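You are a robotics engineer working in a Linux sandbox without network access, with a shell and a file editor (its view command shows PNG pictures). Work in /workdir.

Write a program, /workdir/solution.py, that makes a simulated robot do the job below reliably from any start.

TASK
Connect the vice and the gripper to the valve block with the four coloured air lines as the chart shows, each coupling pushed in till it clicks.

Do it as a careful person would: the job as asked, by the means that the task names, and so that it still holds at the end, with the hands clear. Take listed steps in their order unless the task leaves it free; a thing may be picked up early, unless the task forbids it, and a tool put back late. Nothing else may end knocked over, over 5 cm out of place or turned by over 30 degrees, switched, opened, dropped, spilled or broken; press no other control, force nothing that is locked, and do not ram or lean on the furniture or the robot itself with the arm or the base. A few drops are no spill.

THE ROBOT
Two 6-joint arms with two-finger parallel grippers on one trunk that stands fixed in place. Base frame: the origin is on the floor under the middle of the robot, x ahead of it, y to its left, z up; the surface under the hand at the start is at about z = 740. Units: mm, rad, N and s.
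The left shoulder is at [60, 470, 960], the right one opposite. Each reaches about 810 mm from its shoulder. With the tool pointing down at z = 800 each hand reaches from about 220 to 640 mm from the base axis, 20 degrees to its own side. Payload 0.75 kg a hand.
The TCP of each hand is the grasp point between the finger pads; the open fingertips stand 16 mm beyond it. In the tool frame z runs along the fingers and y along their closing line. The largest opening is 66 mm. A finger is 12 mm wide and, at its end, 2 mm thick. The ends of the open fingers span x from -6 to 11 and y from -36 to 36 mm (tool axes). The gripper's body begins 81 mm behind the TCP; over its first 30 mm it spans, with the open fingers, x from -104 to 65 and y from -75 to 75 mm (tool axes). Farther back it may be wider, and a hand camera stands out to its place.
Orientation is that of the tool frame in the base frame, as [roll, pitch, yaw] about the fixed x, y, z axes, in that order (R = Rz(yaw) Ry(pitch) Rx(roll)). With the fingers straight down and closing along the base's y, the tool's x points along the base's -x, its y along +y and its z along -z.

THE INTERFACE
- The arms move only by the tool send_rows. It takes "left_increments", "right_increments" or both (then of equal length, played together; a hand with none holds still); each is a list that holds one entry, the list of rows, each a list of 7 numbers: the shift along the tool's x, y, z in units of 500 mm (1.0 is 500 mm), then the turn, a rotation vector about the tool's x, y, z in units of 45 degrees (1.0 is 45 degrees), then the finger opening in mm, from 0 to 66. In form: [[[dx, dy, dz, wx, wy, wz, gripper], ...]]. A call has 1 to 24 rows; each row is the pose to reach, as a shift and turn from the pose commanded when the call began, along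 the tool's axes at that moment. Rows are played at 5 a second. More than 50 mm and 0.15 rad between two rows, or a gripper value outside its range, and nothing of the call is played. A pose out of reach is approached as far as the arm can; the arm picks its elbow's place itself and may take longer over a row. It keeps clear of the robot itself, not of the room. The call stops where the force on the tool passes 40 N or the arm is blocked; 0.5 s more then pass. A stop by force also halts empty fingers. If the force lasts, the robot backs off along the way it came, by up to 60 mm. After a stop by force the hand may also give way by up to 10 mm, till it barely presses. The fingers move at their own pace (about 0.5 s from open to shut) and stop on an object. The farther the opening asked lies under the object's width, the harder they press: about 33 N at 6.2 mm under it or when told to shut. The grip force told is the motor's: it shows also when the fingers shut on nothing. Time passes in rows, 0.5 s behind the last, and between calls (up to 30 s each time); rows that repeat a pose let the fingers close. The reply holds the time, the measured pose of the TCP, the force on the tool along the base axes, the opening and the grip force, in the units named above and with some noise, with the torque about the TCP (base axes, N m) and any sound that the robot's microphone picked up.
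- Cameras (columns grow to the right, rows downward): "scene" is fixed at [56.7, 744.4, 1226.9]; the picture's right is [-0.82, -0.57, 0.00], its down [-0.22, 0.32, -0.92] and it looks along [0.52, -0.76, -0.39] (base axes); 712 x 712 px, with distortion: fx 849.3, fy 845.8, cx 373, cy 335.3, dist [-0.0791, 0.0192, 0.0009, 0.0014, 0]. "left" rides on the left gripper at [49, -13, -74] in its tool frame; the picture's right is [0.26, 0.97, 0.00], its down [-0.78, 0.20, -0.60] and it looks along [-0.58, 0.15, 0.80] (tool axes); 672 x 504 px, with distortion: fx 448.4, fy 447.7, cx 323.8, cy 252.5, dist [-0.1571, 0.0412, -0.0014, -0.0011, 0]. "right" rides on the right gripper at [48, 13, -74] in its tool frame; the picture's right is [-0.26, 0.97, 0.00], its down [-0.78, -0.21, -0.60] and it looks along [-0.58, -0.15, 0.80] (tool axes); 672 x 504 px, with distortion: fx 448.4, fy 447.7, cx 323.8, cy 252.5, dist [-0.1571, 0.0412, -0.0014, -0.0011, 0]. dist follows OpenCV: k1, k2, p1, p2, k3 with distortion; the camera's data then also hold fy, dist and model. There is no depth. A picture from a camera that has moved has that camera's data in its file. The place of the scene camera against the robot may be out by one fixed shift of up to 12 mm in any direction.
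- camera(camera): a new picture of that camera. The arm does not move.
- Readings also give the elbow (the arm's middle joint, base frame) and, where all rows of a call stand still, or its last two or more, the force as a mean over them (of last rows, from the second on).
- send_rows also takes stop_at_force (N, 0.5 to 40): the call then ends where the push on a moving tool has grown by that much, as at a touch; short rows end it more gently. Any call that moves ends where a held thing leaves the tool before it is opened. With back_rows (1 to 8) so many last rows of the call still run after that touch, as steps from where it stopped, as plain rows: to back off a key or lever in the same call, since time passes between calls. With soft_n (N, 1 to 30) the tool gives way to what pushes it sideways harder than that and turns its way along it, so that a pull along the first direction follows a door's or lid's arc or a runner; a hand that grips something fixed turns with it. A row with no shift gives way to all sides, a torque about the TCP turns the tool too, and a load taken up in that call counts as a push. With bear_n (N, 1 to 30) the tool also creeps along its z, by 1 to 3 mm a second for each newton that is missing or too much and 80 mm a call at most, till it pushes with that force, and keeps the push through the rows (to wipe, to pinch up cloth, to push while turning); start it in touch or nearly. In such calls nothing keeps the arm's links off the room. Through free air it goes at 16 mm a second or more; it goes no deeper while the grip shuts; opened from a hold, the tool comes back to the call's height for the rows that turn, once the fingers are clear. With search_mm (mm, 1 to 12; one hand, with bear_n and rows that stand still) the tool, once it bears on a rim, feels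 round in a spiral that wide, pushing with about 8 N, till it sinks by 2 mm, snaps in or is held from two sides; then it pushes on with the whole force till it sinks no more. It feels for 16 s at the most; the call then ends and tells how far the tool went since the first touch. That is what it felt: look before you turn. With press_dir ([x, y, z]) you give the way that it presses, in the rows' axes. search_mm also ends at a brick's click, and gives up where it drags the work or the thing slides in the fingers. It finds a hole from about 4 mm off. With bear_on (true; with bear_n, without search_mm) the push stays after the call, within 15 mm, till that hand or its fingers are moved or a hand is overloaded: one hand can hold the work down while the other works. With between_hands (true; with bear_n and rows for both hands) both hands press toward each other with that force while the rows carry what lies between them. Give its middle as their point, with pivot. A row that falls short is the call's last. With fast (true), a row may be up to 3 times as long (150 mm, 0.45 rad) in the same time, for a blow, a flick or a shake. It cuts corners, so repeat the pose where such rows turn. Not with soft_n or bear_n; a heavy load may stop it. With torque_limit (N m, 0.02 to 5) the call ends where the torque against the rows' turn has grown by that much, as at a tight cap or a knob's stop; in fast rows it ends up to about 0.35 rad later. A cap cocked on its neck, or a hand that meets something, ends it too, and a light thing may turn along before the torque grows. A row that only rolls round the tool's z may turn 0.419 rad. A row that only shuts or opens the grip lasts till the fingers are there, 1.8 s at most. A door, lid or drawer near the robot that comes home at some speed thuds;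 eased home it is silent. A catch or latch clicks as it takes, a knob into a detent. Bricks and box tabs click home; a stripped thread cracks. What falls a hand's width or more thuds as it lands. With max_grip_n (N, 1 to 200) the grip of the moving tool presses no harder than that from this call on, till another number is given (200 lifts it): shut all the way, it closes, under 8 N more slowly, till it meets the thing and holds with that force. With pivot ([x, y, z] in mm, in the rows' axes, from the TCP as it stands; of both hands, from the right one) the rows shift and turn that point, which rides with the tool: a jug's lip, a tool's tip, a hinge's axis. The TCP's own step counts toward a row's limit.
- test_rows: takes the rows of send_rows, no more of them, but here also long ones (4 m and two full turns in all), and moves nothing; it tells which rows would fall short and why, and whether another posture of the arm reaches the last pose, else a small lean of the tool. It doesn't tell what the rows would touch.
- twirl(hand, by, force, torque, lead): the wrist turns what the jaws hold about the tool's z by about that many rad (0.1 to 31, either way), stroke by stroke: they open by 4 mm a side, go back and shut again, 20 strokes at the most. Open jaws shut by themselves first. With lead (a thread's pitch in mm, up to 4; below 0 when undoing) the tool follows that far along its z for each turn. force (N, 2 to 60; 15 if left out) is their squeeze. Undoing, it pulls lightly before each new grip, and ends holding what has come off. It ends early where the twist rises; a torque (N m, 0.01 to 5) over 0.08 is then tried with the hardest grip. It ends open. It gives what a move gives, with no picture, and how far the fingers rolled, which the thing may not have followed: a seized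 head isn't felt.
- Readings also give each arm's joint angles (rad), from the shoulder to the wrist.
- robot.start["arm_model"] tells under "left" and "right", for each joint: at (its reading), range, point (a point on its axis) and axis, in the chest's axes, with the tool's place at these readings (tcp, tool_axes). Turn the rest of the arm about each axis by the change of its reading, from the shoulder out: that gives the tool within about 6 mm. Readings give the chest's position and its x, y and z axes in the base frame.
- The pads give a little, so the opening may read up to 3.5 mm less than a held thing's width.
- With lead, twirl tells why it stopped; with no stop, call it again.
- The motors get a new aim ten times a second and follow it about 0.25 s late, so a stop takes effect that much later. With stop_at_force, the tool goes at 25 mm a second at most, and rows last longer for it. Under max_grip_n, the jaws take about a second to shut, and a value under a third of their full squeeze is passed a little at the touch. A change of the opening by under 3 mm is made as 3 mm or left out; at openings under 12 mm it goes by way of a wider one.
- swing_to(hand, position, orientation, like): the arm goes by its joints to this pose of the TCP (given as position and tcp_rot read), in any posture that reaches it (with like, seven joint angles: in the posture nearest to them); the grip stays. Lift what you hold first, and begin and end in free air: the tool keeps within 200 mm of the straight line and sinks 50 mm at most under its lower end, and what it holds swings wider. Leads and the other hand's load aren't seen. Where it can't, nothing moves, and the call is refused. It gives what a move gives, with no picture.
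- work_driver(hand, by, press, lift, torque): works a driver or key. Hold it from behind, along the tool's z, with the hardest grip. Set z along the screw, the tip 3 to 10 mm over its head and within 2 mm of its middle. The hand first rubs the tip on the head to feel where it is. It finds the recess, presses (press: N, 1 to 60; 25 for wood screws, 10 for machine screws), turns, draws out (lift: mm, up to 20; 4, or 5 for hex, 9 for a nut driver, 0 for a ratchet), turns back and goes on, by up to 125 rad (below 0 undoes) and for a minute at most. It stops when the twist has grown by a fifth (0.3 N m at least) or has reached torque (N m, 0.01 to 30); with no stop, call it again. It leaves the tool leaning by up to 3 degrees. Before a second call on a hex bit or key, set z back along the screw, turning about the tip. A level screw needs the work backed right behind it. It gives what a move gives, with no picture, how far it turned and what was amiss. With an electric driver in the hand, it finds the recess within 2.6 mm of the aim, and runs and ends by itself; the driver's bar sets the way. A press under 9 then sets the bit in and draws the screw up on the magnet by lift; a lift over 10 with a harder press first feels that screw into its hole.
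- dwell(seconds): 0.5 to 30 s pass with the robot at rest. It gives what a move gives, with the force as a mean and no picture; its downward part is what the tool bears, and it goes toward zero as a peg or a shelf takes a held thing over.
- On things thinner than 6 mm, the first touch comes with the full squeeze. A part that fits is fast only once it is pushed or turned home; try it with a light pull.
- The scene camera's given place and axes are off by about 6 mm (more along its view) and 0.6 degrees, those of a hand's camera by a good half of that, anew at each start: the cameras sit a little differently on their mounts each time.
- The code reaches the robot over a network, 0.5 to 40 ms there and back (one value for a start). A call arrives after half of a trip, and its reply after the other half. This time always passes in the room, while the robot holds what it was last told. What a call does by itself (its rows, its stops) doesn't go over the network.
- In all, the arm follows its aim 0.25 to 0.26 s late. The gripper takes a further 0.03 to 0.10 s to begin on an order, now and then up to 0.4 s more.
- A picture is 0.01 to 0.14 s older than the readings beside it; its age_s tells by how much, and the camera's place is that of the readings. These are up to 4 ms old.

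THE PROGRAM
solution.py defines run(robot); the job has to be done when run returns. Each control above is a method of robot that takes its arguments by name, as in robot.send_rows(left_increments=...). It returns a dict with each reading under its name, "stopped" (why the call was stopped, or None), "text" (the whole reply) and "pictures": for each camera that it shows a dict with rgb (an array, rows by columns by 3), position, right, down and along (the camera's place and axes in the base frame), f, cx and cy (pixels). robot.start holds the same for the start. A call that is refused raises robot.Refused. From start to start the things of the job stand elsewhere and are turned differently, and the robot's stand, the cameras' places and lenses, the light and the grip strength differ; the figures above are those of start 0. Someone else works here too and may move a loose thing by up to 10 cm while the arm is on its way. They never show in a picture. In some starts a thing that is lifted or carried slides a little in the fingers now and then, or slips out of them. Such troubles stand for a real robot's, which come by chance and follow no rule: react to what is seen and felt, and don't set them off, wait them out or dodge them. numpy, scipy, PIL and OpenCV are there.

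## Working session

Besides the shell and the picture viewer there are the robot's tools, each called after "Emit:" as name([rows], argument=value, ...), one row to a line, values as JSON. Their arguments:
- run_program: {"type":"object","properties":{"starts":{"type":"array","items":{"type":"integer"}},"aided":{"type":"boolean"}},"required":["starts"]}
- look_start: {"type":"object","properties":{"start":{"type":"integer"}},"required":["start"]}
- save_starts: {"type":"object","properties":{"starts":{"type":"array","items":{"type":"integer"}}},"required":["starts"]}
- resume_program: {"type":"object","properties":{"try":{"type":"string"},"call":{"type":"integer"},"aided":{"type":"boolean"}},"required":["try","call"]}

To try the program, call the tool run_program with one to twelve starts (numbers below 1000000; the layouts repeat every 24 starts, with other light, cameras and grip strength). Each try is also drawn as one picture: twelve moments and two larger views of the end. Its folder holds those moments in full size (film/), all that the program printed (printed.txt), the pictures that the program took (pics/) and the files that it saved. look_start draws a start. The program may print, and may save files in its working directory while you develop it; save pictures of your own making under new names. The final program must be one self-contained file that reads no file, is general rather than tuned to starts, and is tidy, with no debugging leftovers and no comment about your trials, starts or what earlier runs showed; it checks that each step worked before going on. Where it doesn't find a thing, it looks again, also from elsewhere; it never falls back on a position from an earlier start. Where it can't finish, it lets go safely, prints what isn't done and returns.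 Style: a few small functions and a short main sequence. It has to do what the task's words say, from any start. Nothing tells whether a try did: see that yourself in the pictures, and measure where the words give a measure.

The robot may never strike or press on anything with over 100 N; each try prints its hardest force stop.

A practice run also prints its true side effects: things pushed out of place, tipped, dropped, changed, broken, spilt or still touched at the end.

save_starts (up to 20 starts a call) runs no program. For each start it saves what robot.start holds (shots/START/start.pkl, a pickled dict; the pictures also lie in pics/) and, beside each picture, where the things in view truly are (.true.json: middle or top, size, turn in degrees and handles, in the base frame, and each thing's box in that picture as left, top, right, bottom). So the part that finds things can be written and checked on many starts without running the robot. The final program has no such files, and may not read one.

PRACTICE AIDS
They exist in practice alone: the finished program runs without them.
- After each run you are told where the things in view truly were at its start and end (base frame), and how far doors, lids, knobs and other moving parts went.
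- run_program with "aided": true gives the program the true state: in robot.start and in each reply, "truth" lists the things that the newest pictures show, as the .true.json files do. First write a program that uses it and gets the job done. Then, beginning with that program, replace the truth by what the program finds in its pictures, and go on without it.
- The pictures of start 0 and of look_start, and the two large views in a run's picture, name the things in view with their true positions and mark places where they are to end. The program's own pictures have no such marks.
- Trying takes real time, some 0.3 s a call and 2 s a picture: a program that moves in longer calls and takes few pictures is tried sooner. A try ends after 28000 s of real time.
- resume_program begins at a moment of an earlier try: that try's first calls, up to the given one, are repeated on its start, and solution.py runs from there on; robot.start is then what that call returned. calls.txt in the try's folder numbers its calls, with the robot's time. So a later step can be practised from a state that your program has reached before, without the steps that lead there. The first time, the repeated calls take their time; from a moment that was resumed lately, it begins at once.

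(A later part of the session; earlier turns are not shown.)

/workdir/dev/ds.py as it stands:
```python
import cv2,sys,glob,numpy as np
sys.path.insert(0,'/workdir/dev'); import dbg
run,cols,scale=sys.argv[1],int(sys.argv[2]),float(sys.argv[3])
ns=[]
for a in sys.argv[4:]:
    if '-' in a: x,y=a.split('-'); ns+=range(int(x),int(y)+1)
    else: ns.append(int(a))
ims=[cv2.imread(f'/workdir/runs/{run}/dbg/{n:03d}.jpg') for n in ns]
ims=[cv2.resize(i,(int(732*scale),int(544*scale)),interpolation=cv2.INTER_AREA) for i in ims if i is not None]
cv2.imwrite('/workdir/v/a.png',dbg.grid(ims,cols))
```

```bash
cd /workdir; cat dev/an.py | head -60; python3 dev/an.py '031_start29'; python3 dev/an.py '031_start68' | cut -c1-260
```

```text
import sys,re,glob
for run in sys.argv[1:]:
  for d in sorted(glob.glob(f'/workdir/runs/{run}'), key=lambda s:(len(s),s)):
    print('=====',d.split('/')[-1])
    line=''; lastpic=''
    for l in open(d+'/log.txt'):
        l=l.rstrip()
        m=re.match(r'  pic (\d+) (\w+)',l)
        if m: lastpic=m.group(1)
        if l.startswith('state'):
            if line: print(line)
            line=f"@{l.split()[1]} p{lastpic}"
        elif l.startswith('ORDER'): line+=' '+''.join(w[0] for w in re.findall(r"'(\w+)'",l.split(']')[0]))
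        elif l.startswith('CONFIRM'): line+=" k"+l.split()[-2][0]
        elif l.startswith('HAUL'): line+=f" H({l.split()[1]},{l.split()[2][0]})"
        elif l.startswith('WORK'):
            m=re.match(r'WORK (\w+) (\w+) \[(.*?)\] hpr\[ *(\S+).*?\] (.*) (\S+)$',l)
            xy=[round(float(v)) for v in m.group(3).split()[:2]]
            line+=f" {m.group(1)[0]} {m.group(2)} {xy[0]},{xy[1]},{float(m.group(4)):.0f}>{m.group(5).replace('valve ','').replace('gripper ','g').replace('vice ','v')[:2]}/{m.group(6)}"
        elif l.startswith('grip '): line+=f" c{l.split()[1]}{'' if 'True' in l else '!'}"
        elif l.startswith('gripped'): line+=f" w{float(l.split()[1]):.0f}"
        elif l.startswith('put'): line+=f" put{l.split()[1]}"
        elif l.startswith('regrip'): line+=f" R{float(l.split()[1]):.0f}"
        elif l.startswith('tip push'): line+='.'
        elif l.startswith('truth'): line+=f"({l.split()[1][2:4]},{l.split()[-1]})"
        elif l.startswith('tip 5'): line+=" f"
        elif l.startswith('PLUG'): line+=' OK' if 'True' in l else ' FAIL'
        elif l.startswith('    mv'):
            if 'snap' in l: line+=' *'
            elif 'heard' in l: line+=' ['+re.search(r'heard: (\w+)',l).group(1)+']'
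            if 'passed its limit' in l: line+=' [F]'
            elif 'blocked' in l: line+=' [B]'
            elif 'left the tool' in l: line+=' [slip]'
            elif 'stopped' in l or 'short' in l: line+=' ['+l[l.index(' w')+6:][:80]+']'
    print(line)
===== 031_start29
@35 p15 ygbr H(0.12,l) w5 H(0.07,r) w5 H(0.31,l) w5
@110 p31 r yellow 386,-177,98>vO/None c0.0 w15 put0.7
@126 p34 r yellow 523,-39,10>C/12 c0.22 w15 f. *. OK
@158 p41 l yellow 440,90,42>vO/0 c0.0 w15 f. *. OK
@190 p48 l green 290,294,-98>gO/None c0.0 w15 put0.85
@207 p51 l green 429,188,32>A/0 c0.0 w15 [F] f [F].. [F]... [F]... R4 R4 FAIL put0.26
@263 p60 l green 422,39,12>A/0 c1.63! w7 put0.42
@284 p63 l green 378,80,22>A/0 c0.01 w15 f *. OK
@315 p70 r green 447,-90,-40>gO/0 c0.0 w15 f. *. OK
@347 p77 l blue 453,295,-98>D/None c0.0 w15 put0.75
@363 p80 r blue 440,-90,-28>D/0 c0.0 w15 f. *. OK
@395 p87 l blue 462,164,40>vC/0 c0.0 w15 [slip]
@413 p91 l blue 470,153,44>vC/0 c0.0 w15 f *. OK
@441 p97 r red 512,-265,-30>gC/0 c0.0 w15 f. *. OK
@473 p104 l red 422,52,54>B/-12 c2.28! w5 put1.07
@492 p107 l red 453,22,40>B/-12 c0.2 w15 [F] FAIL [F] put1.24
@512 p111 l red 438,52,60>B/-12 c1.17! w10 put1.44
@528 p113 l red 415,126,50>B/-12 c0.0 w14 f f....... *. OK
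@584 p126 kO w4 kC [pop] w14.... kA w17.... kB w17.... kC w15.... kD w0 kO w15.... kC w15....
@679 p126 l yellow 529,170,34>vO/0 c2.28! w4 put0.18 [F]
@700 p130 l yellow 526,170,34>vO/0
@716 p135 l yellow 526,170,34>vO/0 c2.89! w1
@737 p140 H(0.01,l) w5 [F]
@759 p144 r yellow 495,-64,130>vO/None c0.9 w14 put0.6
@776 p147 l yellow 377,137,70>vO/0 c0.0 w13 f. *. OK
@808 p154 r blue 512,-128,-16>D/0 c0.0 w15 f. *. OK
@840 p161 kO w13.... kC w14.... kA w13.... kB w14.... kC w0 kD w15.... kO w15.... kC w14....
@941 p161 l yellow 530,177,20>C/None
@954 p165 l yellow 528,180,26>C/None c5.03! w5 [F]
@968 p167 H(0.42,l) w2
@989 p171 l yellow 453,305,76>C/None c0.0 w15 put1.34
@1006 p174 [F] [F] [F] [F] [pop] [B] [thud] H(0.13,l) w5
@1048 p186 l yellow 317,260,-56>C/None
@1065 p192 l yellow 316,258,-56>C/None
@1081 p198 H(0.01,l) w5
@1101 p202 l yellow 317,225,140>C/None c1.0! w15 put1.47
@1117 p204
===== 031_start68
@35 p15 ygbr H(0.0,r) w5 H(0.12,l) w4 H(0.0,l) w5
@111 p31 r yellow 316,-89,98>vO/None c0.0 w15 put0.61
@127 p34 l yellow 438,100,2>C/-24 c0.0 w15 f... *. OK
@161 p41 l yellow 518,-37,10>vO/0
@170 p43 r yellow 443,-39,178>vO/None
@178 p45 H(0.6,l) w5
@199 p49 l yellow 280,180,176>vO/0 c0.0 w15 f... R6 R5 FAIL [F] put0.21 [F]
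@243 p55 H(0.09,l) w1
@283 p67 H(0.12,l) w5
@324 p79 l yellow 392,126,-110>vO/0
@338 p84 l yellow 393,126,-110>vO/0
@352 p89 H(0.18,l) w1
@370 p93 l yellow 394,130,-114>vO/0
@384 p98 l yellow 394,130,-112>vO/0
@406 p106 H(0.74,l) w1
@424 p110 l yellow 394,132,-114>vO/0
@450 p119 l yellow 394,132,-114>vO/0
@475 p128 l green 347,289,-102>gO/None c0.27 w13 put0.82
@491 p131 l green 400,100,48>A/0 c0.0 w15 f. *. OK
@520 p137 r green 461,-55,-60>gO/0 c1.0! w15 put0.25
@537 p139 r green 496,-103,-40>gO/0 c0.0 w13 [slip]
@552 p142 r green 491,-80,-40>gO/0 c0.0 w13 f *. OK
@580 p148 l blue 448,307,-90>D/None c0.0 w15 put0.79
@596 p151 l blue 463,249,20>vC/0 c0.0 w15 f. *. OK
@625 p157 r blue 413,19,-50>D/0 c0.75 w15 f. *. OK
@654 p163 r red 429,-297,90>B/None c0.0 w15 f... *. OK
@685 p169 r red 494,-232,-40>gC/0 c0.22 w15 [slip]
@701 p172 r red 485,-230,-48>gC/0 c0.08 w15 f. *. OK
@731 p178 kC w15.... kA w15.... kB w13.... kC w13.... kD w13.... kO w13.... kC w15....
@824 p178 l yellow 396,134,-116>vO/0
@836 p182 l yellow 391,126,-116>vO/0
@850 p187 H(0.39,l) w1
@869 p191 l yellow 444,166,2>vO/0
@885 p196 l yellow 391,124,-112>vO/0
@901 p202 H(0.7,l) w1
@920 p206 l yellow 445,168,2>vO/0
@936 p211 l yellow 390,124,-112>vO/0 c0.81
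@961 p220 H(0.85,l) w2 [F]
@982 p224 H(0.75,l) w4
@1024 p236 H(1.12,l) w1
@1063 p248 H(1.26,l) w0
@1103 p260 H(1.4,l) w0
@1143 p272 H(1.41,l) w1
@1183 p284 H(1.65,l) w1
@1221 p296 H(1.78,l) w0
@1261 p308 kC w15.... kA w13.... kB w13.... kC w13.... kD w13.... kO w13.... kC w15....
@1353 p308 H(0.12,l) w0
@1393 p320 H(0.32,l) w0
@1433 p332 H(0.8,l) w3 [F]
@1474 p344 H(0.99,l) w1
@1513 p356 H(1.04,l) w0
@1551 p368 H(1.0,l) w0
@1590 p380 H(1.27,l) w1
@1630 p392 H(1.54,l) w1
@1669 p404 H(1.7,l) w0
@1707 p416 H(1.84,l) w0
@1745 p428 H(1.86,l) w0
@1785 p440 H(1.98,l) w1
@1826 p452 H(2.01,l) w2 [F]
@1867 p464 H(1.78,l) w1
@1907 p476 H(2.42,r) w1
@1947 p488 H(2.36,l) w0
@1987 p500 kC w15.... kA w13.... kB w13.... kC w13.... kD w13.... kO w13.... kC w13....
```

View /workdir/runs/031_start29/film.png

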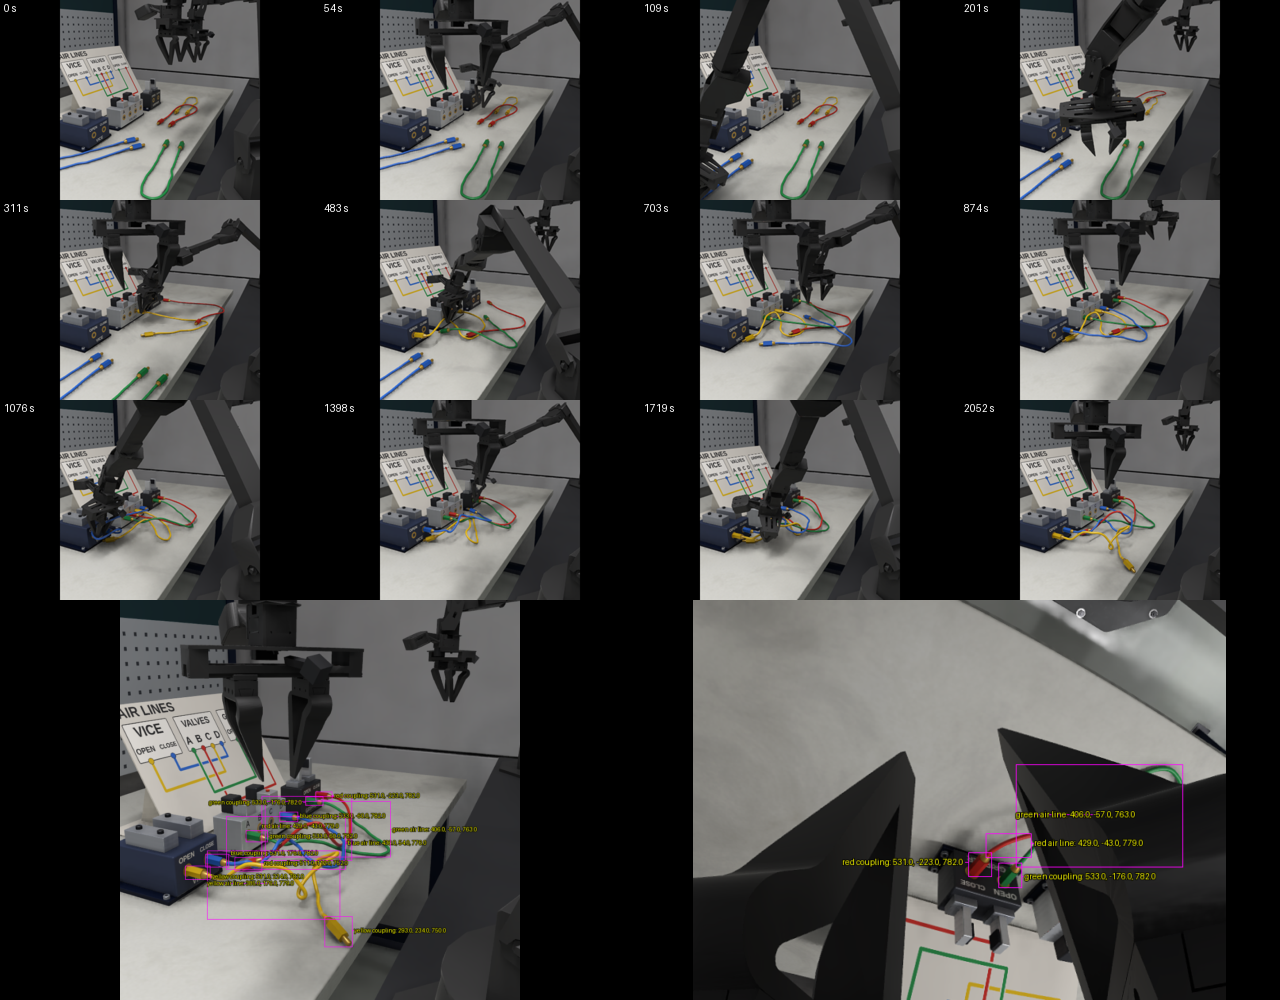

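```bash
cd /workdir && python3 dev/ds.py 031_start29 4 0.5 21 22 24 25 29 30 32 35 36 42 43 49; grep -n "HAUL" runs/031_start29/log.txt | head -3
```

```text
61:HAUL 0.12 left [530.8 331.6 756.7] hpr[-114.6   17.6 -167.4] 3 [467.5 479.3 766.7] hpr[ -90.9   17.6 -167.4]
81:HAUL 0.07 right [ 415.8 -271.1  755.1] hpr[-162.3   18.   180. ] 9 [ 469.3 -550.5  765.1] hpr[-160.5   18.  -180. ]
102:HAUL 0.31 left [313.8 347.8 755.1] hpr[127.2  18.  180. ] 3 [369.8 524.  765.1] hpr[123.3  18.  180. ]
```

View /workdir/v/a.png

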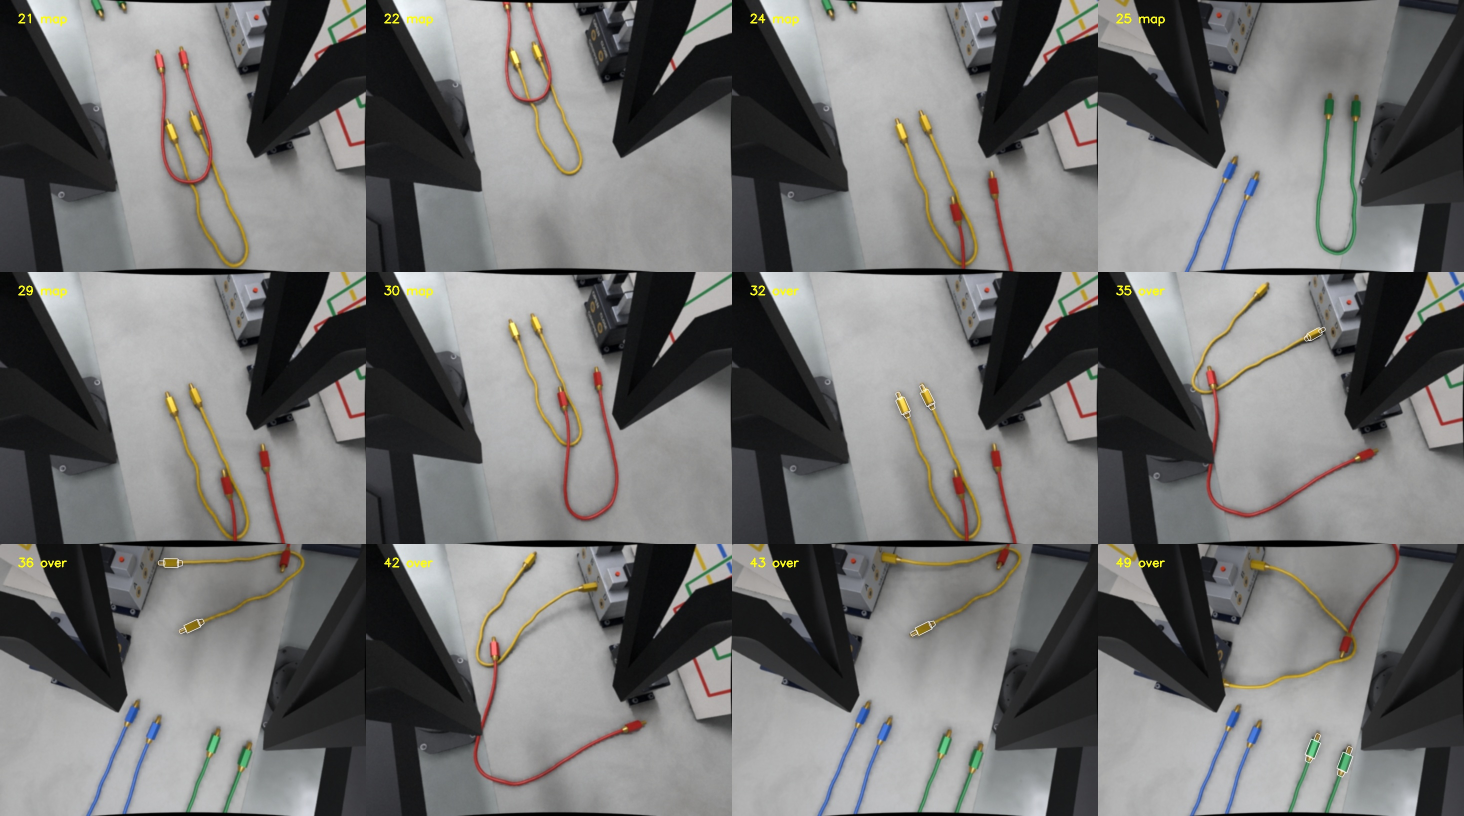

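```bash
cd /workdir && python3 dev/ds.py 031_start68 4 0.5 35 36 42 43 44 45 46 49 50 51 52 53 54 55 56 59; grep -n "^state 161" -A45 runs/031_start68/log.txt | cut -c1-190
```

```text
188:state 161 yellow
189-    mv l t=329.9 [ 361.  246. 1063.] [-89.   0. -24.] err [-1.1  3.5  3.9] 1.2 F[ 7.8 -8.7  2.9] w66.1
190-  pic 42 over []
191-    mv l t=333.9 [ 290.  380. 1010.] [-40.   0.  -0.] err [-0.9  0.4  2.2] 1.1 F[ 4.4 -3.1  2.5] w66.1
192-    mv r t=337.5 [ 355. -254. 1063.] [ 87.   0. -24.] err [ 1.5 -1.  -3.9] 0.9 F[-6.5 -6.1 -3.9] w66.1
193-  pic 43 over [([518.0, -37.0, 748.0], 10, 1.0)]
194-WORK left yellow [517.9 -37.3 747.5] hpr[10.  0.  0.] vice OPEN 0
195-    mv r t=341.4 [ 290. -380. 1010.] [40.  0. -0.] err [-0.4 -0.2  2.2] 0.8 F[5.6 2.2 1.8] w66.1
196-    mv l t=344.3 [ 288.  381. 1056.] [-40.  -0.   1.] err [-1.   0.  -1.6] 0.4 F[-0.2  0.1 -3.7] w28.0
197-state 170 yellow
198-    mv l t=348.3 [ 361.  246. 1063.] [-89.   0. -24.] err [ 2.6 -0.  -4.8] 1.0 F[-6.4  7.6 -4.5] w66.1
199-  pic 44 over [([443.0, -39.0, 748.0], 178, 0.85)]
200-WORK right yellow [443.4 -38.6 747.5] hpr[178.   0.   0.] vice OPEN None
201-    mv l t=352.2 [ 290.  380. 1010.] [-40.   0.  -0.] err [-1.2 -1.3  2.8] 0.9 F[ 5.6 -2.   2.5] w66.1
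202-    mv r t=359.4 [463. -37. 842.] [186.   0.  -5.] err [-0.4 -0.5 -8.3] 1.1 F[2.1 1.7 2.7] w66.1
203-  pic 45 lying [483.  -15.4 741.6] hpr[-1.4  0.6  7.6] 0.34 [483.  -15.8 744.7] hpr[-1.5 -0.1 12.3] 0.33 [390.8  -9.1 742.2] hpr[-18.5  -3.1  -0.2] 0.38 [382.8 -11.9 746.7] hpr[-15.8  -1
204-    mv r t=362.8 [459. -38. 875.] [186.   1.  -4.] err [-1.7 -1.7 -7.1] 0.5 F[ 1.9  2.  -5.2] w28.0
205-state 178 yellow
206-    mv r t=368.4 [ 355. -254. 1063.] [ 87.   0. -24.] err [-2.7 -0.5  4. ] 0.9 F[ 1.2  1.4 -4. ] w66.1
207-    mv r t=372.0 [ 290. -380. 1010.] [40.  0. -0.] err [-0.7 -0.1  3.4] 0.8 F[5.9 3.1 3.4] w66.1
208-    mv l t=375.8 [ 361.  246. 1063.] [-89.   0. -24.] err [ 2.1  0.4 -4.2] 1.1 F[-5.8  6.4 -4.5] w66.1
209-    mv l t=378.2 [ 362.  416. 1063.] [-89.   0. -24.] err [-0.8 -1.2  0.9] 1.2 F[ 7.7 -5.1  2.6] w66.1
210-    mv l t=382.1 [ 290.  380. 1010.] [-40.   0.  -0.] err [-0.4  1.8  1.1] 0.1 F[ 4.6 -2.2  1.5] w66.1
211-    mv r t=385.8 [ 353. -424. 1063.] [ 87.   0. -24.] err [ 1.5 -1.3 -3.8] 0.7 F[-4.9 -2.4 -1.9] w66.1
212-  pic 46 map
213-  pic 47 map
214-  pic 48 map
215-  pic 49 map
216-BRING [365.4  -4.3 744. ] 378.32 [445.6 244.9 744. ]
217-HAUL 0.6 left [303.5 -57.  755.1] hpr[162.  18. 180.] 3 [446.5 245.1 765.1] hpr[ 13.1  18.  180. ]
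218-    mv r t=390.0 [ 290. -380. 1010.] [40.  0. -0.] err [-1.   0.4  3.9] 1.0 F[6.2 1.9 2.8] w66.1
219-    mv l t=394.5 [290. -53. 868.] [-18.   0.  18.] err [  0.5   3.6 -10.3] 1.4 F[-4.5 12.   0. ] w28.0
220-    mv l t=396.7 [297. -55. 776.] [-18.   0.  18.] err [-0.1 -0.7 -0.2] 0.2 F[-2.9 11.2  2.9] w28.0
221-    mv l t=397.8 [301. -56. 765.] [-18.   0.  18.] err [-0.8  0.1  0.1] 0.1 F[-3.8  9.6  3.3] w28.0
222-    mv l t=399.0 [302. -57. 759.] [-18.   0.  18.] err [ 0.8 -0.4 -0.6] 0.1 F[-4.2  9.4  3.1] w28.0
223-    mv l t=400.1 [303. -57. 756.] [-18.   0.  18.] err [ 0.1 -1.1  1.1] 0.3 F[-3.9 11.7  3.5] w28.0
224-gripped 4.8 33.0
225-    mv l t=411.2 [447. 245. 765.] [-167.    0.   18.] err [ -4.  -10.2   1.2] 1.6 F[ 1.  -3.4  2.6] w4.8
226-    mv l t=414.1 [457. 241. 806.] [-168.    1.   19.] err [-0.9  1.7 -3.4] 0.8 F[-0.9 -1.8 -5.2] w28.0
227-state 199 yellow
228-    mv l t=420.4 [ 361.  246. 1063.] [-89.   0. -24.] err [ 1.2  4.4 -0.5] 1.2 F[-6.2  6.6 -3.4] w66.1
229-  pic 50 over [([280.0, 180.0, 748.0], 176, 1.0)]
230-WORK left yellow [279.8 180.5 747.5] hpr[176.   0.   0.] vice OPEN 0
231-    mv l t=427.0 [325. 177. 842.] [-184.    0.    8.] err [ 1.6 -1.8  1.4] 0.4 F[ 1.6 -2.   3.4] w66.1
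232-  pic 51 lying [278.4 176.5 744.6] hpr[175.8   0.2  -4.8] 0.98
233-grip 0.0 0.0 True [-3.2  0.  12.7] hpr[180. -18. 180.] best plug 0.0
```

View /workdir/v/a.png

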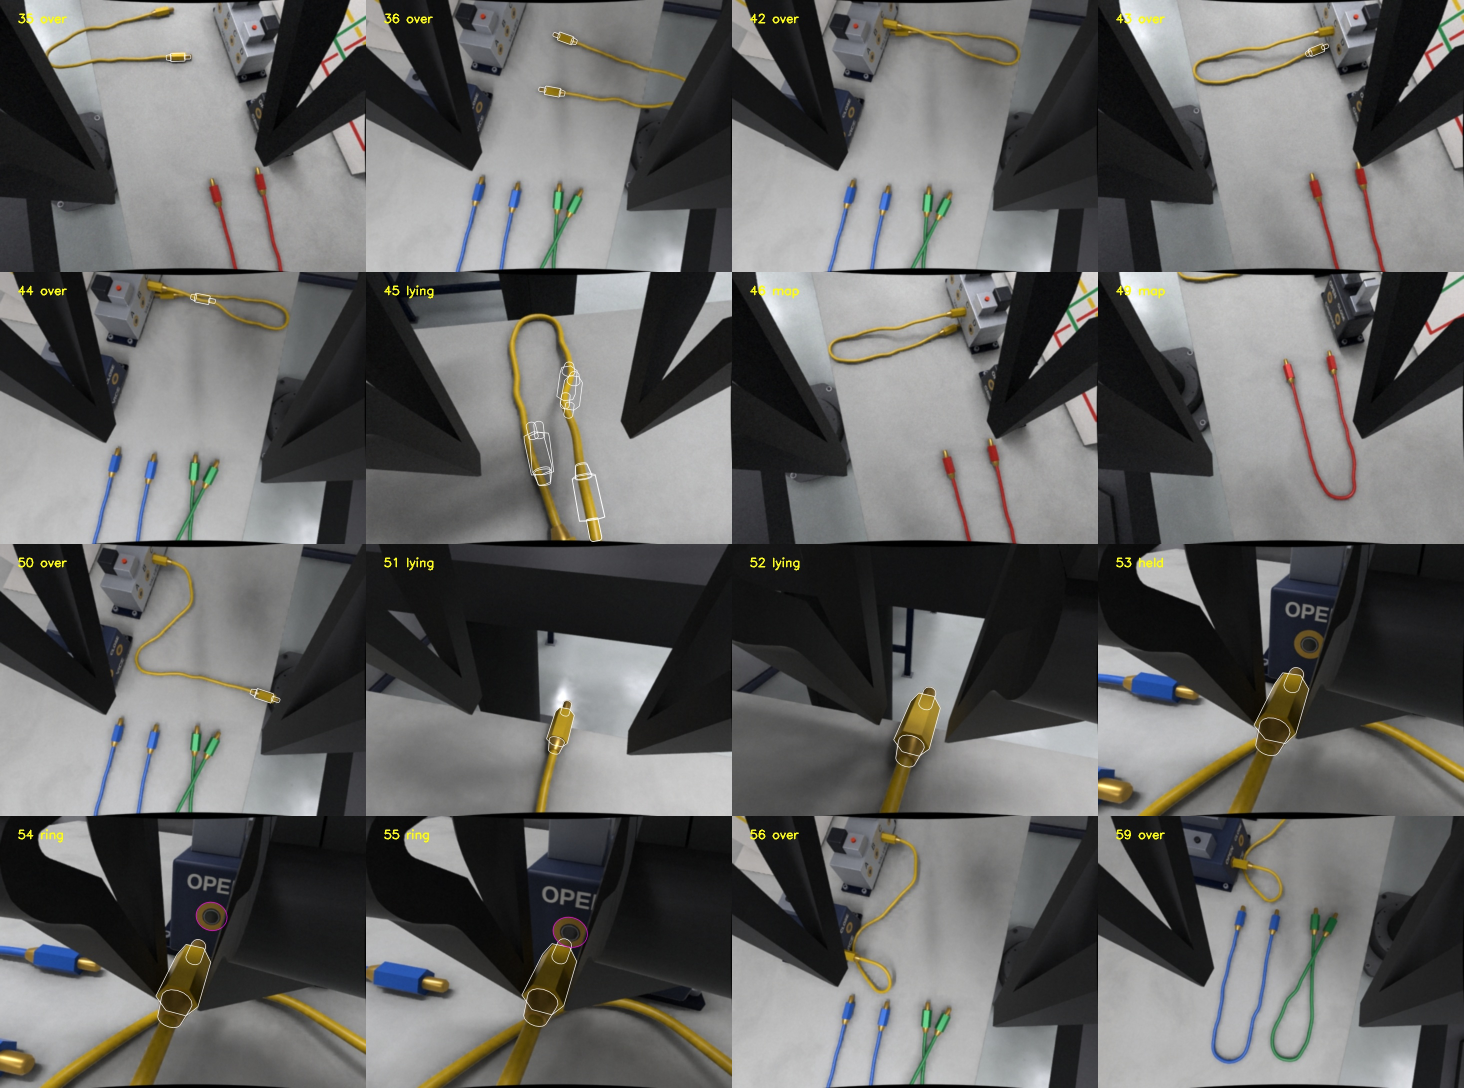

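```bash
cd /workdir && sed -n 233,300p runs/031_start68/log.txt | cut -c1-230
```

```text
grip 0.0 0.0 True [-3.2  0.  12.7] hpr[180. -18. 180.] best plug 0.0
    mv l t=429.8 [292. 176. 777.] [-184.    0.   18.] err [0.1 0.7 0. ] 0.2 F[ 2.8 -1.3  3.4] w28.0
  pic 52 lying [277.7 176.3 744.9] hpr[175.5  -1.2  -0.4] 1.0
    mv l t=431.1 [288. 175. 766.] [-184.    0.   18.] err [ 0.1 -0.2  1.4] 0.1 F[ 1.9 -2.2  2.9] w28.0
    mv l t=432.2 [286. 176. 760.] [-184.    0.   18.] err [0.3 0.4 0.4] 0.3 F[ 2.2 -0.8  3.5] w28.0
    mv l t=433.2 [285. 176. 757.] [-184.    0.   18.] err [1.  0.2 1.9] 0.4 F[ 2.2  0.7 11.8] w28.3
    mv l t=434.1 [286. 176. 760.] [-184.    0.   18.] err [-1.1 -0.3 -0.8] 0.4 F[-0.4  1.4 -2.7] w28.0
gripped 15.4 32.9
    mv l t=437.8 [292. 174. 848.] [-184.    0.   18.] err [-2.1 -0.3 -2.4] 0.5 F[ 0.4 -0.2 -5.5] w15.4
    mv l t=446.8 [482. 220. 797.] [-1.  0. 18.] err [-3.1 -1.4 -1.3] 0.6 F[-6.5  4.4  0.6] w15.4
  pic 53 held [-5.7  0.9 15.9] hpr[-179.6  -16.4  175.2] 0.85
  pic 54 ring [ 0.7 -1.1  0.9] 0.88
    mv l t=448.4 [491. 217. 798.] [-0.  0. 16.] err [ 0.4 -0.8 -1. ] 0.4 F[-8.3  4.7  0.4] w15.4
tip [-19.5  -0.8  -0.8]
    mv l t=449.5 [500. 217. 798.] [-0.  0. 16.] err [-0.6 -0.   0.3] 0.3 F[-8.8  4.4  0.6] w15.4
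tip [-11.6   0.    0.2]
  pic 55 ring [-0.2 -0.2  0. ] 0.86
    mv l t=450.8 [506. 217. 798.] [-0.  0. 16.] err [ 0.3  0.  -0.3] 0.4 F[-8.3  5.3  1.5] w15.4
tip [-4.7  0.2 -0.4]
    mv l t=451.7 [511. 217. 798.] [-0.  0. 16.] err [-0.1  1.9 -0.1] 0.3 F[-8.  4.  2.] w15.4
tip [-0.2  1.9 -0.3]
    mv l t=452.6 [514. 217. 798.] [-0.  0. 16.] err [-0.6 -0.4  0.2] 0.3 F[-7.2  4.6  1.7] w15.4
tip [2.4 0.1 0.1]
    mv l t=453.8 [515. 217. 798.] [-0. -0. 16.] err [0. 0. 0.] 0.0 F[-11.7   4.3  -0.2] w15.4
tip 5 [4.3 0.4 0.2]
    mv l t=454.9 [517. 217. 798.] [-1.  0. 16.] err [0. 0. 0.] 0.0 F[-17.1   5.2   0.2] w15.4
tip 10 [ 6.1  0.6 -0. ]
    mv l t=456.1 [519. 217. 798.] [-1.  0. 17.] err [0. 0. 0.] 0.0 F[-20.    3.7  -1.5] w15.4
tip 14 [8.  0.2 0.9]
    mv l t=457.4 [522. 217. 797.] [-1.  0. 18.] err [0. 0. 0.] 0.0 F[-7.5 -8.  -4.9] w15.4
tip push 20/-1.5/0 [11.  -0.3  0.8]
    mv l t=458.8 [526. 217. 797.] [-1.  0. 20.] err [0. 0. 0.] 0.0 F[-4.5 -8.  -8.3] w15.4
tip push 21/-3/0 [15.7 -0.   2. ]
    mv l t=460.1 [528. 217. 798.] [-0.  0. 15.] err [0. 0. 0.] 0.0 F[-26.6   6.3  -1.8] w15.4
tip push 21/1/1.5 [16.4  0.3  0. ]
    mv l t=461.2 [528. 217. 798.] [-0.  0. 15.] err [0. 0. 0.] 0.0 F[-6.7  2.6 -0.8] w15.4
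    mv l t=464.3 [497. 218. 792.] [-0.  0. 15.] err [ 3.5  0.9 -0.1] 0.5 F[ 8.4 -6.3 -4.4] w24.4
    mv l t=465.2 [503. 218. 792.] [-0.  0. 15.] err [-1.7 -0.6  0.7] 0.4 F[-7.9  5.7  1.6] w24.4
regrip 5.6
    mv l t=468.1 [501. 217. 793.] [-1.  0. 15.] err [0. 0. 0.] 0.0 F[-3.5  2.6 -3.1] w4.5
    mv l t=470.4 [497. 218. 792.] [-1.  0. 15.] err [ 1.4  1.3 -0.6] 0.4 F[ 9.  -5.8 -3.7] w23.5
    mv l t=471.6 [503. 218. 792.] [-1.  0. 15.] err [-1.3 -1.2  0.3] 0.3 F[-7.9  5.3  1.9] w23.5
regrip 5.0
    mv l t=474.0 [501. 217. 793.] [-2.  1. 15.] err [0. 0. 0.] 0.0 F[-0.2 -1.4  0.3] w4.8
PLUG yellow vice OPEN False
    mv l t=476.4 [461. 217. 853.] [-2.  1. 15.] err [ 36.6   5.7 -55.6] 3.7 F[ 2.1  0.5 -4.5] w4.2 stopped in row 6 (left hand): the force on the tool passed its limit at 40 N (the readings are from after the stop); the commanded 
put 0.21 [435.  195.  748.5] hpr[-0.6  0.  -0. ]
    mv l t=478.7 [408. 194. 830.] [-2.  1. 15.] err [ 89.8  28.9 -32.8] 4.8 F[ 2.6 -2.2 -5.8] w4.2 stopped in row 4 (left hand): the force on the tool passed its limit at 46 N (the readings are from after the stop); the commanded 
    mv l t=481.6 [483. 224. 839.] [ 1. -1. 19.] err [-0.7  0.9 -6.9] 1.1 F[ 7.4 -4.5 -3.9] w28.0
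state 243 yellow
    mv l t=488.1 [ 361.  246. 1063.] [-89.   0. -24.] err [-0.8  0.4  1.6] 0.5 F[ 2.1 -1.1 -3.9] w66.1
  pic 56 over []
    mv l t=492.0 [ 290.  380. 1010.] [-40.   0.  -0.] err [-0.9 -0.5  2.7] 0.6 F[ 5.4 -3.   2.5] w66.1
    mv r t=495.8 [ 355. -254. 1063.] [ 87.   0. -24.] err [ 0.7  0.1 -4.9] 1.1 F[-5.7 -6.3 -3.8] w66.1
  pic 57 over []
    mv r t=498.3 [ 353. -424. 1063.] [ 87.   0. -24.] err [1.1 0.3 0.3] 0.9 F[7.8 3.3 2.4] w66.1
  pic 58 over []
    mv r t=502.0 [ 290. -380. 1010.] [40.  0. -0.] err [ 0.2 -0.3  1.6] 0.3 F[5.5 2.  3. ] w66.1
    mv l t=505.7 [ 362.  416. 1063.] [-89.   0. -24.] err [ 1.   1.1 -4.4] 1.1 F[-4.6  2.1 -1.5] w66.1
  pic 59 over []
    mv l t=509.1 [ 305.  146. 1013.] [-51.   0. -20.] err [ 0.6 -1.7 -0.8] 0.9 F[-5.9  8.9 -3.9] w66.1
  pic 60 over []
    mv l t=512.0 [ 290.  380. 1010.] [-40.   0.  -0.] err [-2.   1.4  1.6] 1.3 F[ 6.1 -2.3  2.4] w66.1
    mv r t=514.8 [ 301. -154. 1013.] [ 49.   0. -20.] err [-1.6 -0.4 -6.5] 1.0 F[-6.4 -7.  -3.8] w66.1
  pic 61 over []
    mv r t=517.5 [ 409. -325. 1043.] [ 14.  -0. -20.] err [ 0.8  1.3 -0.2] 0.7 F[-7.6 -3.5 -3.6] w66.1
  pic 62 over []
    mv r t=520.4 [ 290. -380. 1010.] [40.  0. -0.] err [1.1 0.5 3.6] 1.1 F[5.5 2.9 2.7] w66.1
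```

```bash
cd /workdir && python3 dev/an.py '031_start40' '031_start56' '031_start46' '031_start71' '031_start26' '031_start43' | cut -c1-200
```

```text
===== 031_start40
@35 p15 ygbr H(0.0,l) w5 H(0.0,r) w5 H(0.06,l) [F] w11
@110 p31 l yellow 421,37,90>vO/0 c0.95 w14 f *. OK
@139 p37 l yellow 504,68,-20>C/-24 c0.0 w15 f. *. OK
@166 p43 l green 315,292,-92>gO/None c0.0 w15 put0.84
@182 p46 l green 437,212,40>A/-6 c0.98 w13 f. *. OK
@214 p53 r green 440,-92,-48>gO/0 c0.0 w15 f. *. OK
@246 p60 l blue 432,292,-90>D/None c0.0 w15 put0.68
@262 p63 r blue 444,-91,-30>D/0 c0.0 w15 f. *. OK
@294 p70 l blue 458,182,50>vC/0 c0.13 w15 f f... *. OK
@342 p80 r red 482,-333,68>gC/0 c0.0 w15 f. *. OK
@370 p86 r red 277,-148,100>B/None c0.0 w15 put1.28
@386 p89 l red 449,78,60>B/-12 c0.0 w15 f. *. OK
@418 p96 kO w13.... kC w15.... kA w14.... kB w15.... kC w14.... kD w15.... kO w15.... kC w15....
===== 031_start56
@33 p14 yrgb H(0.0,l) w5 H(0.78,r) w5 H(0.08,l) w5
@110 p30 l yellow 302,-8,158>vO/0 c1.1! w0
@125 p32 l yellow 306,-15,168>vO/0 c0.6 w15 f... *. OK
@160 p39 l yellow 366,163,-120>C/0 c0.0 w15 f.. *. OK
@190 p45 r red 485,-208,88>B/None c1.11! w6 put1.45 [slip]
@207 p47 r red 488,-158,160>B/None c1.1! w6 put0.64
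@223 p49 l red 309,-5,-178>B/0 c0.0 w15 f. *. OK
@254 p55 l red 387,172,68>gC/None c0.35 w13 put0.53
@276 p60 r red 365,-6,96>gC/0 c0.0 w13 f. *. OK
@308 p67 l green 294,403,-120>gO/None c0.0 w15 put0.85
@325 p70 l green 364,242,40>A/0 c0.47 w15 f. *. OK
@357 p77 r green 428,-61,-70>gO/0 c0.0 w15 f. *. OK
@389 p84 l blue 400,393,-100>D/-6 c0.0 w15 f. *. OK
@418 p90 l blue 504,318,30>vC/0 c1.2! w4 put0.27 [F]
@441 p95 l blue 440,350,58>vC/0 c0.0 w15 f. *. OK
@470 p101 kO w15.... kC w15.... kA w14.... kB w13.... kC w9 kD w13.... kO w15.... kC w13....
@570 p101 H(0.07,l) w4 [F]
@611 p113 H(0.49,l) w2
@649 p125 H(0.52,l) w3
@689 p137 l yellow 422,170,-60>C/0 c0.0 w15 f. *. OK
@716 p143 kO w13.... kC w13.... kA w13.... kB w14.... kC w15.... kD w13.... kO w15.... kC w13....
===== 031_start46
@33 p14 gbyr H(0.0,l) w5 [F] H(0.0,r) w5 H(0.32,r) w5
@112 p30 l green 315,-22,-112>gO/None c0.0 w15 put0.51
@128 p33 r green 390,-121,-10>gO/0 c0.0 w15 f. *. OK
@157 p39 r green 382,-107,70>A/0 c0.0 w15 [slip]
@171 p42 r green 384,-122,72>A/0 c0.0 w15 f. *. OK
@198 p48 l blue 352,203,-128>D/None c0.0 w15 put0.64
@215 p51 l blue 368,97,38>vC/0 c0.0 w15 f. *. OK
@244 p57 r blue 401,-26,-70>D/0 c0.16 w15 f *. OK
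@273 p63 r yellow 246,-391,90>vO/None c0.59 w15 put0.91
@289 p66 r yellow 339,-231,-54>C/0 c0.0 w15 [slip]
@308 p70 r yellow 338,-224,-54>C/0 c0.08 w15 f. *. OK
@340 p77 l yellow 384,121,50>vO/0 c0.0 w15 f. *. OK
@372 p84 r red 369,-390,90>B/0 c0.0 w15 [slip]
@387 p87 r red 369,-388,90>B/0 c0.31 w15 f.. [F]... [F]. *. OK
@420 p93 r red 442,-329,-40>gC/0 c0.08 w15 f. *. OK
@450 p99 kO w15.... kC w15.... kA w13.... kB w15.... kC w15.... kD w15.... kO w15.... kC w13....
===== 031_start71
@35 p15 ygbr H(0.0,l) w5 H(0.0,r) w5 H(0.0,l) w5
@111 p31 r yellow 319,-164,90>vO/None c0.0 w15 put0.72
@128 p34 r yellow 448,-136,-30>C/12 c0.0 w15 f... *. OK
@162 p41 l yellow 454,103,40>vO/0 c0.0 w16 f. *. OK
@194 p48 l green 323,294,-92>gO/None c0.0 w15 put0.84
@211 p51 l green 428,228,48>A/0 c0.0 w15 f. *. OK
@244 p58 r green 438,-89,-38>gO/0 c0.0 w15 f. *. OK
@276 p65 l blue 444,298,-90>D/None c0.0 w15 put0.69
@292 p68 r blue 444,-89,-42>D/0 c0.0 w15 f. *. OK
@326 p76 l blue 480,227,42>vC/0 c1.5! w2
@344 p80 l blue 479,227,44>vC/0 c1.44! w2
@365 p85 H(1.31,l) w5
@386 p89 l blue 417,76,56>vC/0 c0.0 w15 f. *. OK
@414 p95 r red 417,-321,90>B/None c0.0 w15 put1.1
@431 p98 l red 440,89,30>B/-12 c0.0 w15 f. *. OK
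@463 p105 r red 449,-184,-38>gC/0 c0.68 w15 f. *. OK
@495 p112 kO w15.... kC w16.... kA w14.... kB w15.... kC w15.... kD w16.... kO w16.... kC w14....
===== 031_start26
@35 p15 ygrb H(0.0,r) w5 H(0.12,l) w4 [slip] H(0.12,l) w5 H(0.43,l) w5
@135 p35 r yellow 263,-106,100>vO/None c0.0 w15 put0.72
@151 p38 r yellow 386,-21,-10>C/12 c0.0 w15 f. *. OK
@183 p45 l yellow 407,144,30>vO/0 c0.0 w15 f... *. OK
@217 p52 l green 244,369,-98>gO/None c0.58 w15 put0.87
@235 p55 l green 347,250,54>A/0 c0.82 w15 f. *. OK
@268 p62 r green 368,-108,-50>gO/0 c0.0 w15 f *. OK
@298 p69 r red 390,-241,92>B/None c0.0 w15 put0.55
@314 p72 r red 419,-186,-18>gC/0 c0.0 w15 f. *. OK
@343 p78 l red 391,5,40>B/0 c0.0 w15 f. *. OK
@372 p84 l blue 362,369,-100>D/-6 c0.0 w15 f... *. OK
@404 p90 l blue 457,268,44>vC/0 c1.2! w4 put0.33 [F]
@429 p95 l blue 349,356,70>vC/0 c0.0 w14 f... *. OK
@460 p101 kO w15.... kC w13.... kA w13.... kB w15.... kC w15.... kD w15.... kO w15.... kC w15....
===== 031_start43
@35 p15 ygbr H(0.0,l) w5 H(0.16,r) w5 H(0.11,l) w5
@111 p31 l yellow 383,45,80>vO/0 c0.15 w15 f *. OK
@140 p37 l yellow 461,64,-20>C/-12 c0.02 w15 f... *. OK
@170 p43 l green 244,302,-92>gO/None c0.77 w14 put0.85
@187 p46 l green 379,203,34>A/0
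@200 p50 l green 378,201,34>A/0 c0.0 w15 f *. OK
@236 p59 r green 371,-134,-52>gO/0 c0.0 w15 f. *. OK
@268 p66 l blue 388,289,-102>D/None c0.44 w15 put0.66
@284 p69 r blue 389,-76,-28>D/0 c0.0 w15 f. *. OK
@321 p78 l blue 350,108,70>vC/0 c0.0 w15 f f f. *. OK
@379 p92 r red 267,-313,100>B/12 c0.0 w15 f. *. OK
@409 p98 r red 420,-234,-50>gC/0 c0.0 w15 f *. OK
@437 p104 kO w15.... kC w17.... kA w14.... kB w14.... kC w14.... kD w15.... kO w15.... kC w15....
```

```bash
cd /workdir && grep -n "pop\|thud" runs/031_*/log.txt | sed 's/err.*heard/ heard/' | cut -c1-160; grep -n "pop" runs/031_start29/calls.txt runs/031_start56/calls.txt | cut -c1-200; head -3 runs/031_start56/calls.txt | cut -c1-300; grep -h "regrip" runs/02[4-9]*/log.txt runs/03*/log.txt | tr '\n' ' '; grep -n "passed its limit" -B4 -A1 runs/031_start40/log.txt runs/031_start46/log.txt | cut -d/ -f2- | cut -c1-215
```

```text
runs/031_start29/log.txt:749:    mv l t=1087.9 [511. 176. 851.] [-0.  0. 18.]  heard: pop
runs/031_start29/log.txt:1253:    mv l t=1834.3 [ 310.  150. 1013.] [-50.   0. -20.]  heard: pop stopped in row 9 (left hand): the arm was blocked; the commande
runs/031_start29/log.txt:1255:    mv l t=1837.6 [ 290.  380. 1010.] [-40.   0.  -0.]  heard: thud
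1 2.0 s send_rows
2 2.0 s camera
3 4.8 s send_rows
regrip 3.1 regrip 2.7 regrip 9.2 regrip 9.0 regrip 7.0 regrip 4.6 regrip 7.6 regrip 4.6 regrip 8.2 regrip 7.7 regrip 8.0 regrip 4.4 regrip 4.2 regrip 5.6 regrip 5.0 031_start40/log.txt-104-    mv l t=196.2 [385. 348. 776.] [-35.   0.  18.] err [1.6 0.2 0.7] 0.2 F[-4.9  2.3  3.9] w28.0
031_start40/log.txt-105-    mv l t=197.5 [388. 345. 765.] [-35.   0.  18.] err [ 0.6  0.3 -1.2] 0.2 F[-4.3  0.9  3.9] w28.0
031_start40/log.txt-106-    mv l t=198.4 [390. 344. 759.] [-35.   0.  18.] err [ 3.5 -0.5  1.7] 0.9 F[-2.   1.   2.3] w28.0
031_start40/log.txt-107-    mv l t=199.3 [391. 344. 756.] [-35.   0.  18.] err [-0.4 -0.8  1.3] 0.3 F[-3.4  2.7  9. ] w27.9
031_start40/log.txt:108:    mv l t=200.1 [388. 337. 757.] [-35.  -0.  18.] err [0. 0. 0.] 0.0 F[-0.6 -1.3  1.5] w11.2 stopped in row 1 (left hand): the force on the tool passed its limit at 40 N (the readings are fr
031_start40/log.txt-109-gripped 11.2 0.6
--
031_start46/log.txt-61-    mv l t=96.4 [312. 238. 765.] [37.  0. 18.] err [-0.7 -0.1  1.4] 0.3 F[ 0.8 -1.6  3.7] w27.9
031_start46/log.txt-62-    mv l t=97.5 [313. 239. 759.] [37.  0. 18.] err [ 0.  -0.3  1.6] 0.3 F[-9.8  7.4 16.2] w27.9
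031_start46/log.txt-63-    mv l t=98.5 [313. 239. 761.] [38. -0. 18.] err [ 1.3 -0.8 -0.2] 0.3 F[ 0.   0.  -5.1] w27.9
031_start46/log.txt-64-gripped 4.8 33.0
031_start46/log.txt:65:    mv l t=114.4 [423. 463. 765.] [ 6.  0. 18.] err [-55.7 -60.6  -2.8] 29.7 F[-1.8  0.5  3.8] w5.0 stopped in row 18 (left hand): the force on the tool passed its limit at 56 N (the readings 
031_start46/log.txt-66-    mv l t=118.2 [344. 389. 800.] [28. -5. 36.] err [0.1 1.5 0.7] 0.4 F[ 3.4 -1.  -3.7] w27.9
--
031_start46/log.txt-515-    mv r t=744.9 [483. -86. 795.] [-1.  2.  9.] err [0. 0. 0.] 0.0 F[-6.9 11.9 -2.3] w15.3
031_start46/log.txt-516-tip push 20/-1.5/0 [10.3 -0.1 -0.9]
031_start46/log.txt-517-    mv r t=746.2 [485. -86. 794.] [-2.  2. 11.] err [0. 0. 0.] 0.0 F[-8.2 12.2 -4.1] w15.3
031_start46/log.txt-518-tip push 21/-3/0 [12.1 -0.4 -0.7]
031_start46/log.txt:519:    mv r t=747.5 [483. -86. 797.] [0. 2. 7.] err [0. 0. 0.] 0.0 F[-1.3 -1.7  1.6] w15.3 stopped in row 4 (right hand): the force on the tool passed its limit at 40 N (the readings are from af
031_start46/log.txt-520-tip push 21/1/1.5 [ 8.8  0.2 -0. ]
031_start46/log.txt-521-    mv r t=748.9 [483. -87. 796.] [-1.  2.  9.] err [0. 0. 0.] 0.0 F[-3.4 16.2 -5.2] w15.3
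031_start46/log.txt-522-tip push 22/-1/0 [10.  -0.6  0.1]
031_start46/log.txt-523-    mv r t=750.2 [485. -87. 795.] [-1.  2. 11.] err [0. 0. 0.] 0.0 F[-6.3 15.  -5.9] w15.3
031_start46/log.txt-524-tip push 23/-3/0 [12.4 -0.9  0.5]
031_start46/log.txt:525:    mv r t=751.4 [483. -86. 798.] [0. 1. 7.] err [0. 0. 0.] 0.0 F[1.6 3.  3.2] w15.3 stopped in row 4 (right hand): the force on the tool passed its limit at 40 N (the readings are from after
031_start46/log.txt-526-tip push 22/1/-1.5 [9.9 0.3 1. ]
```

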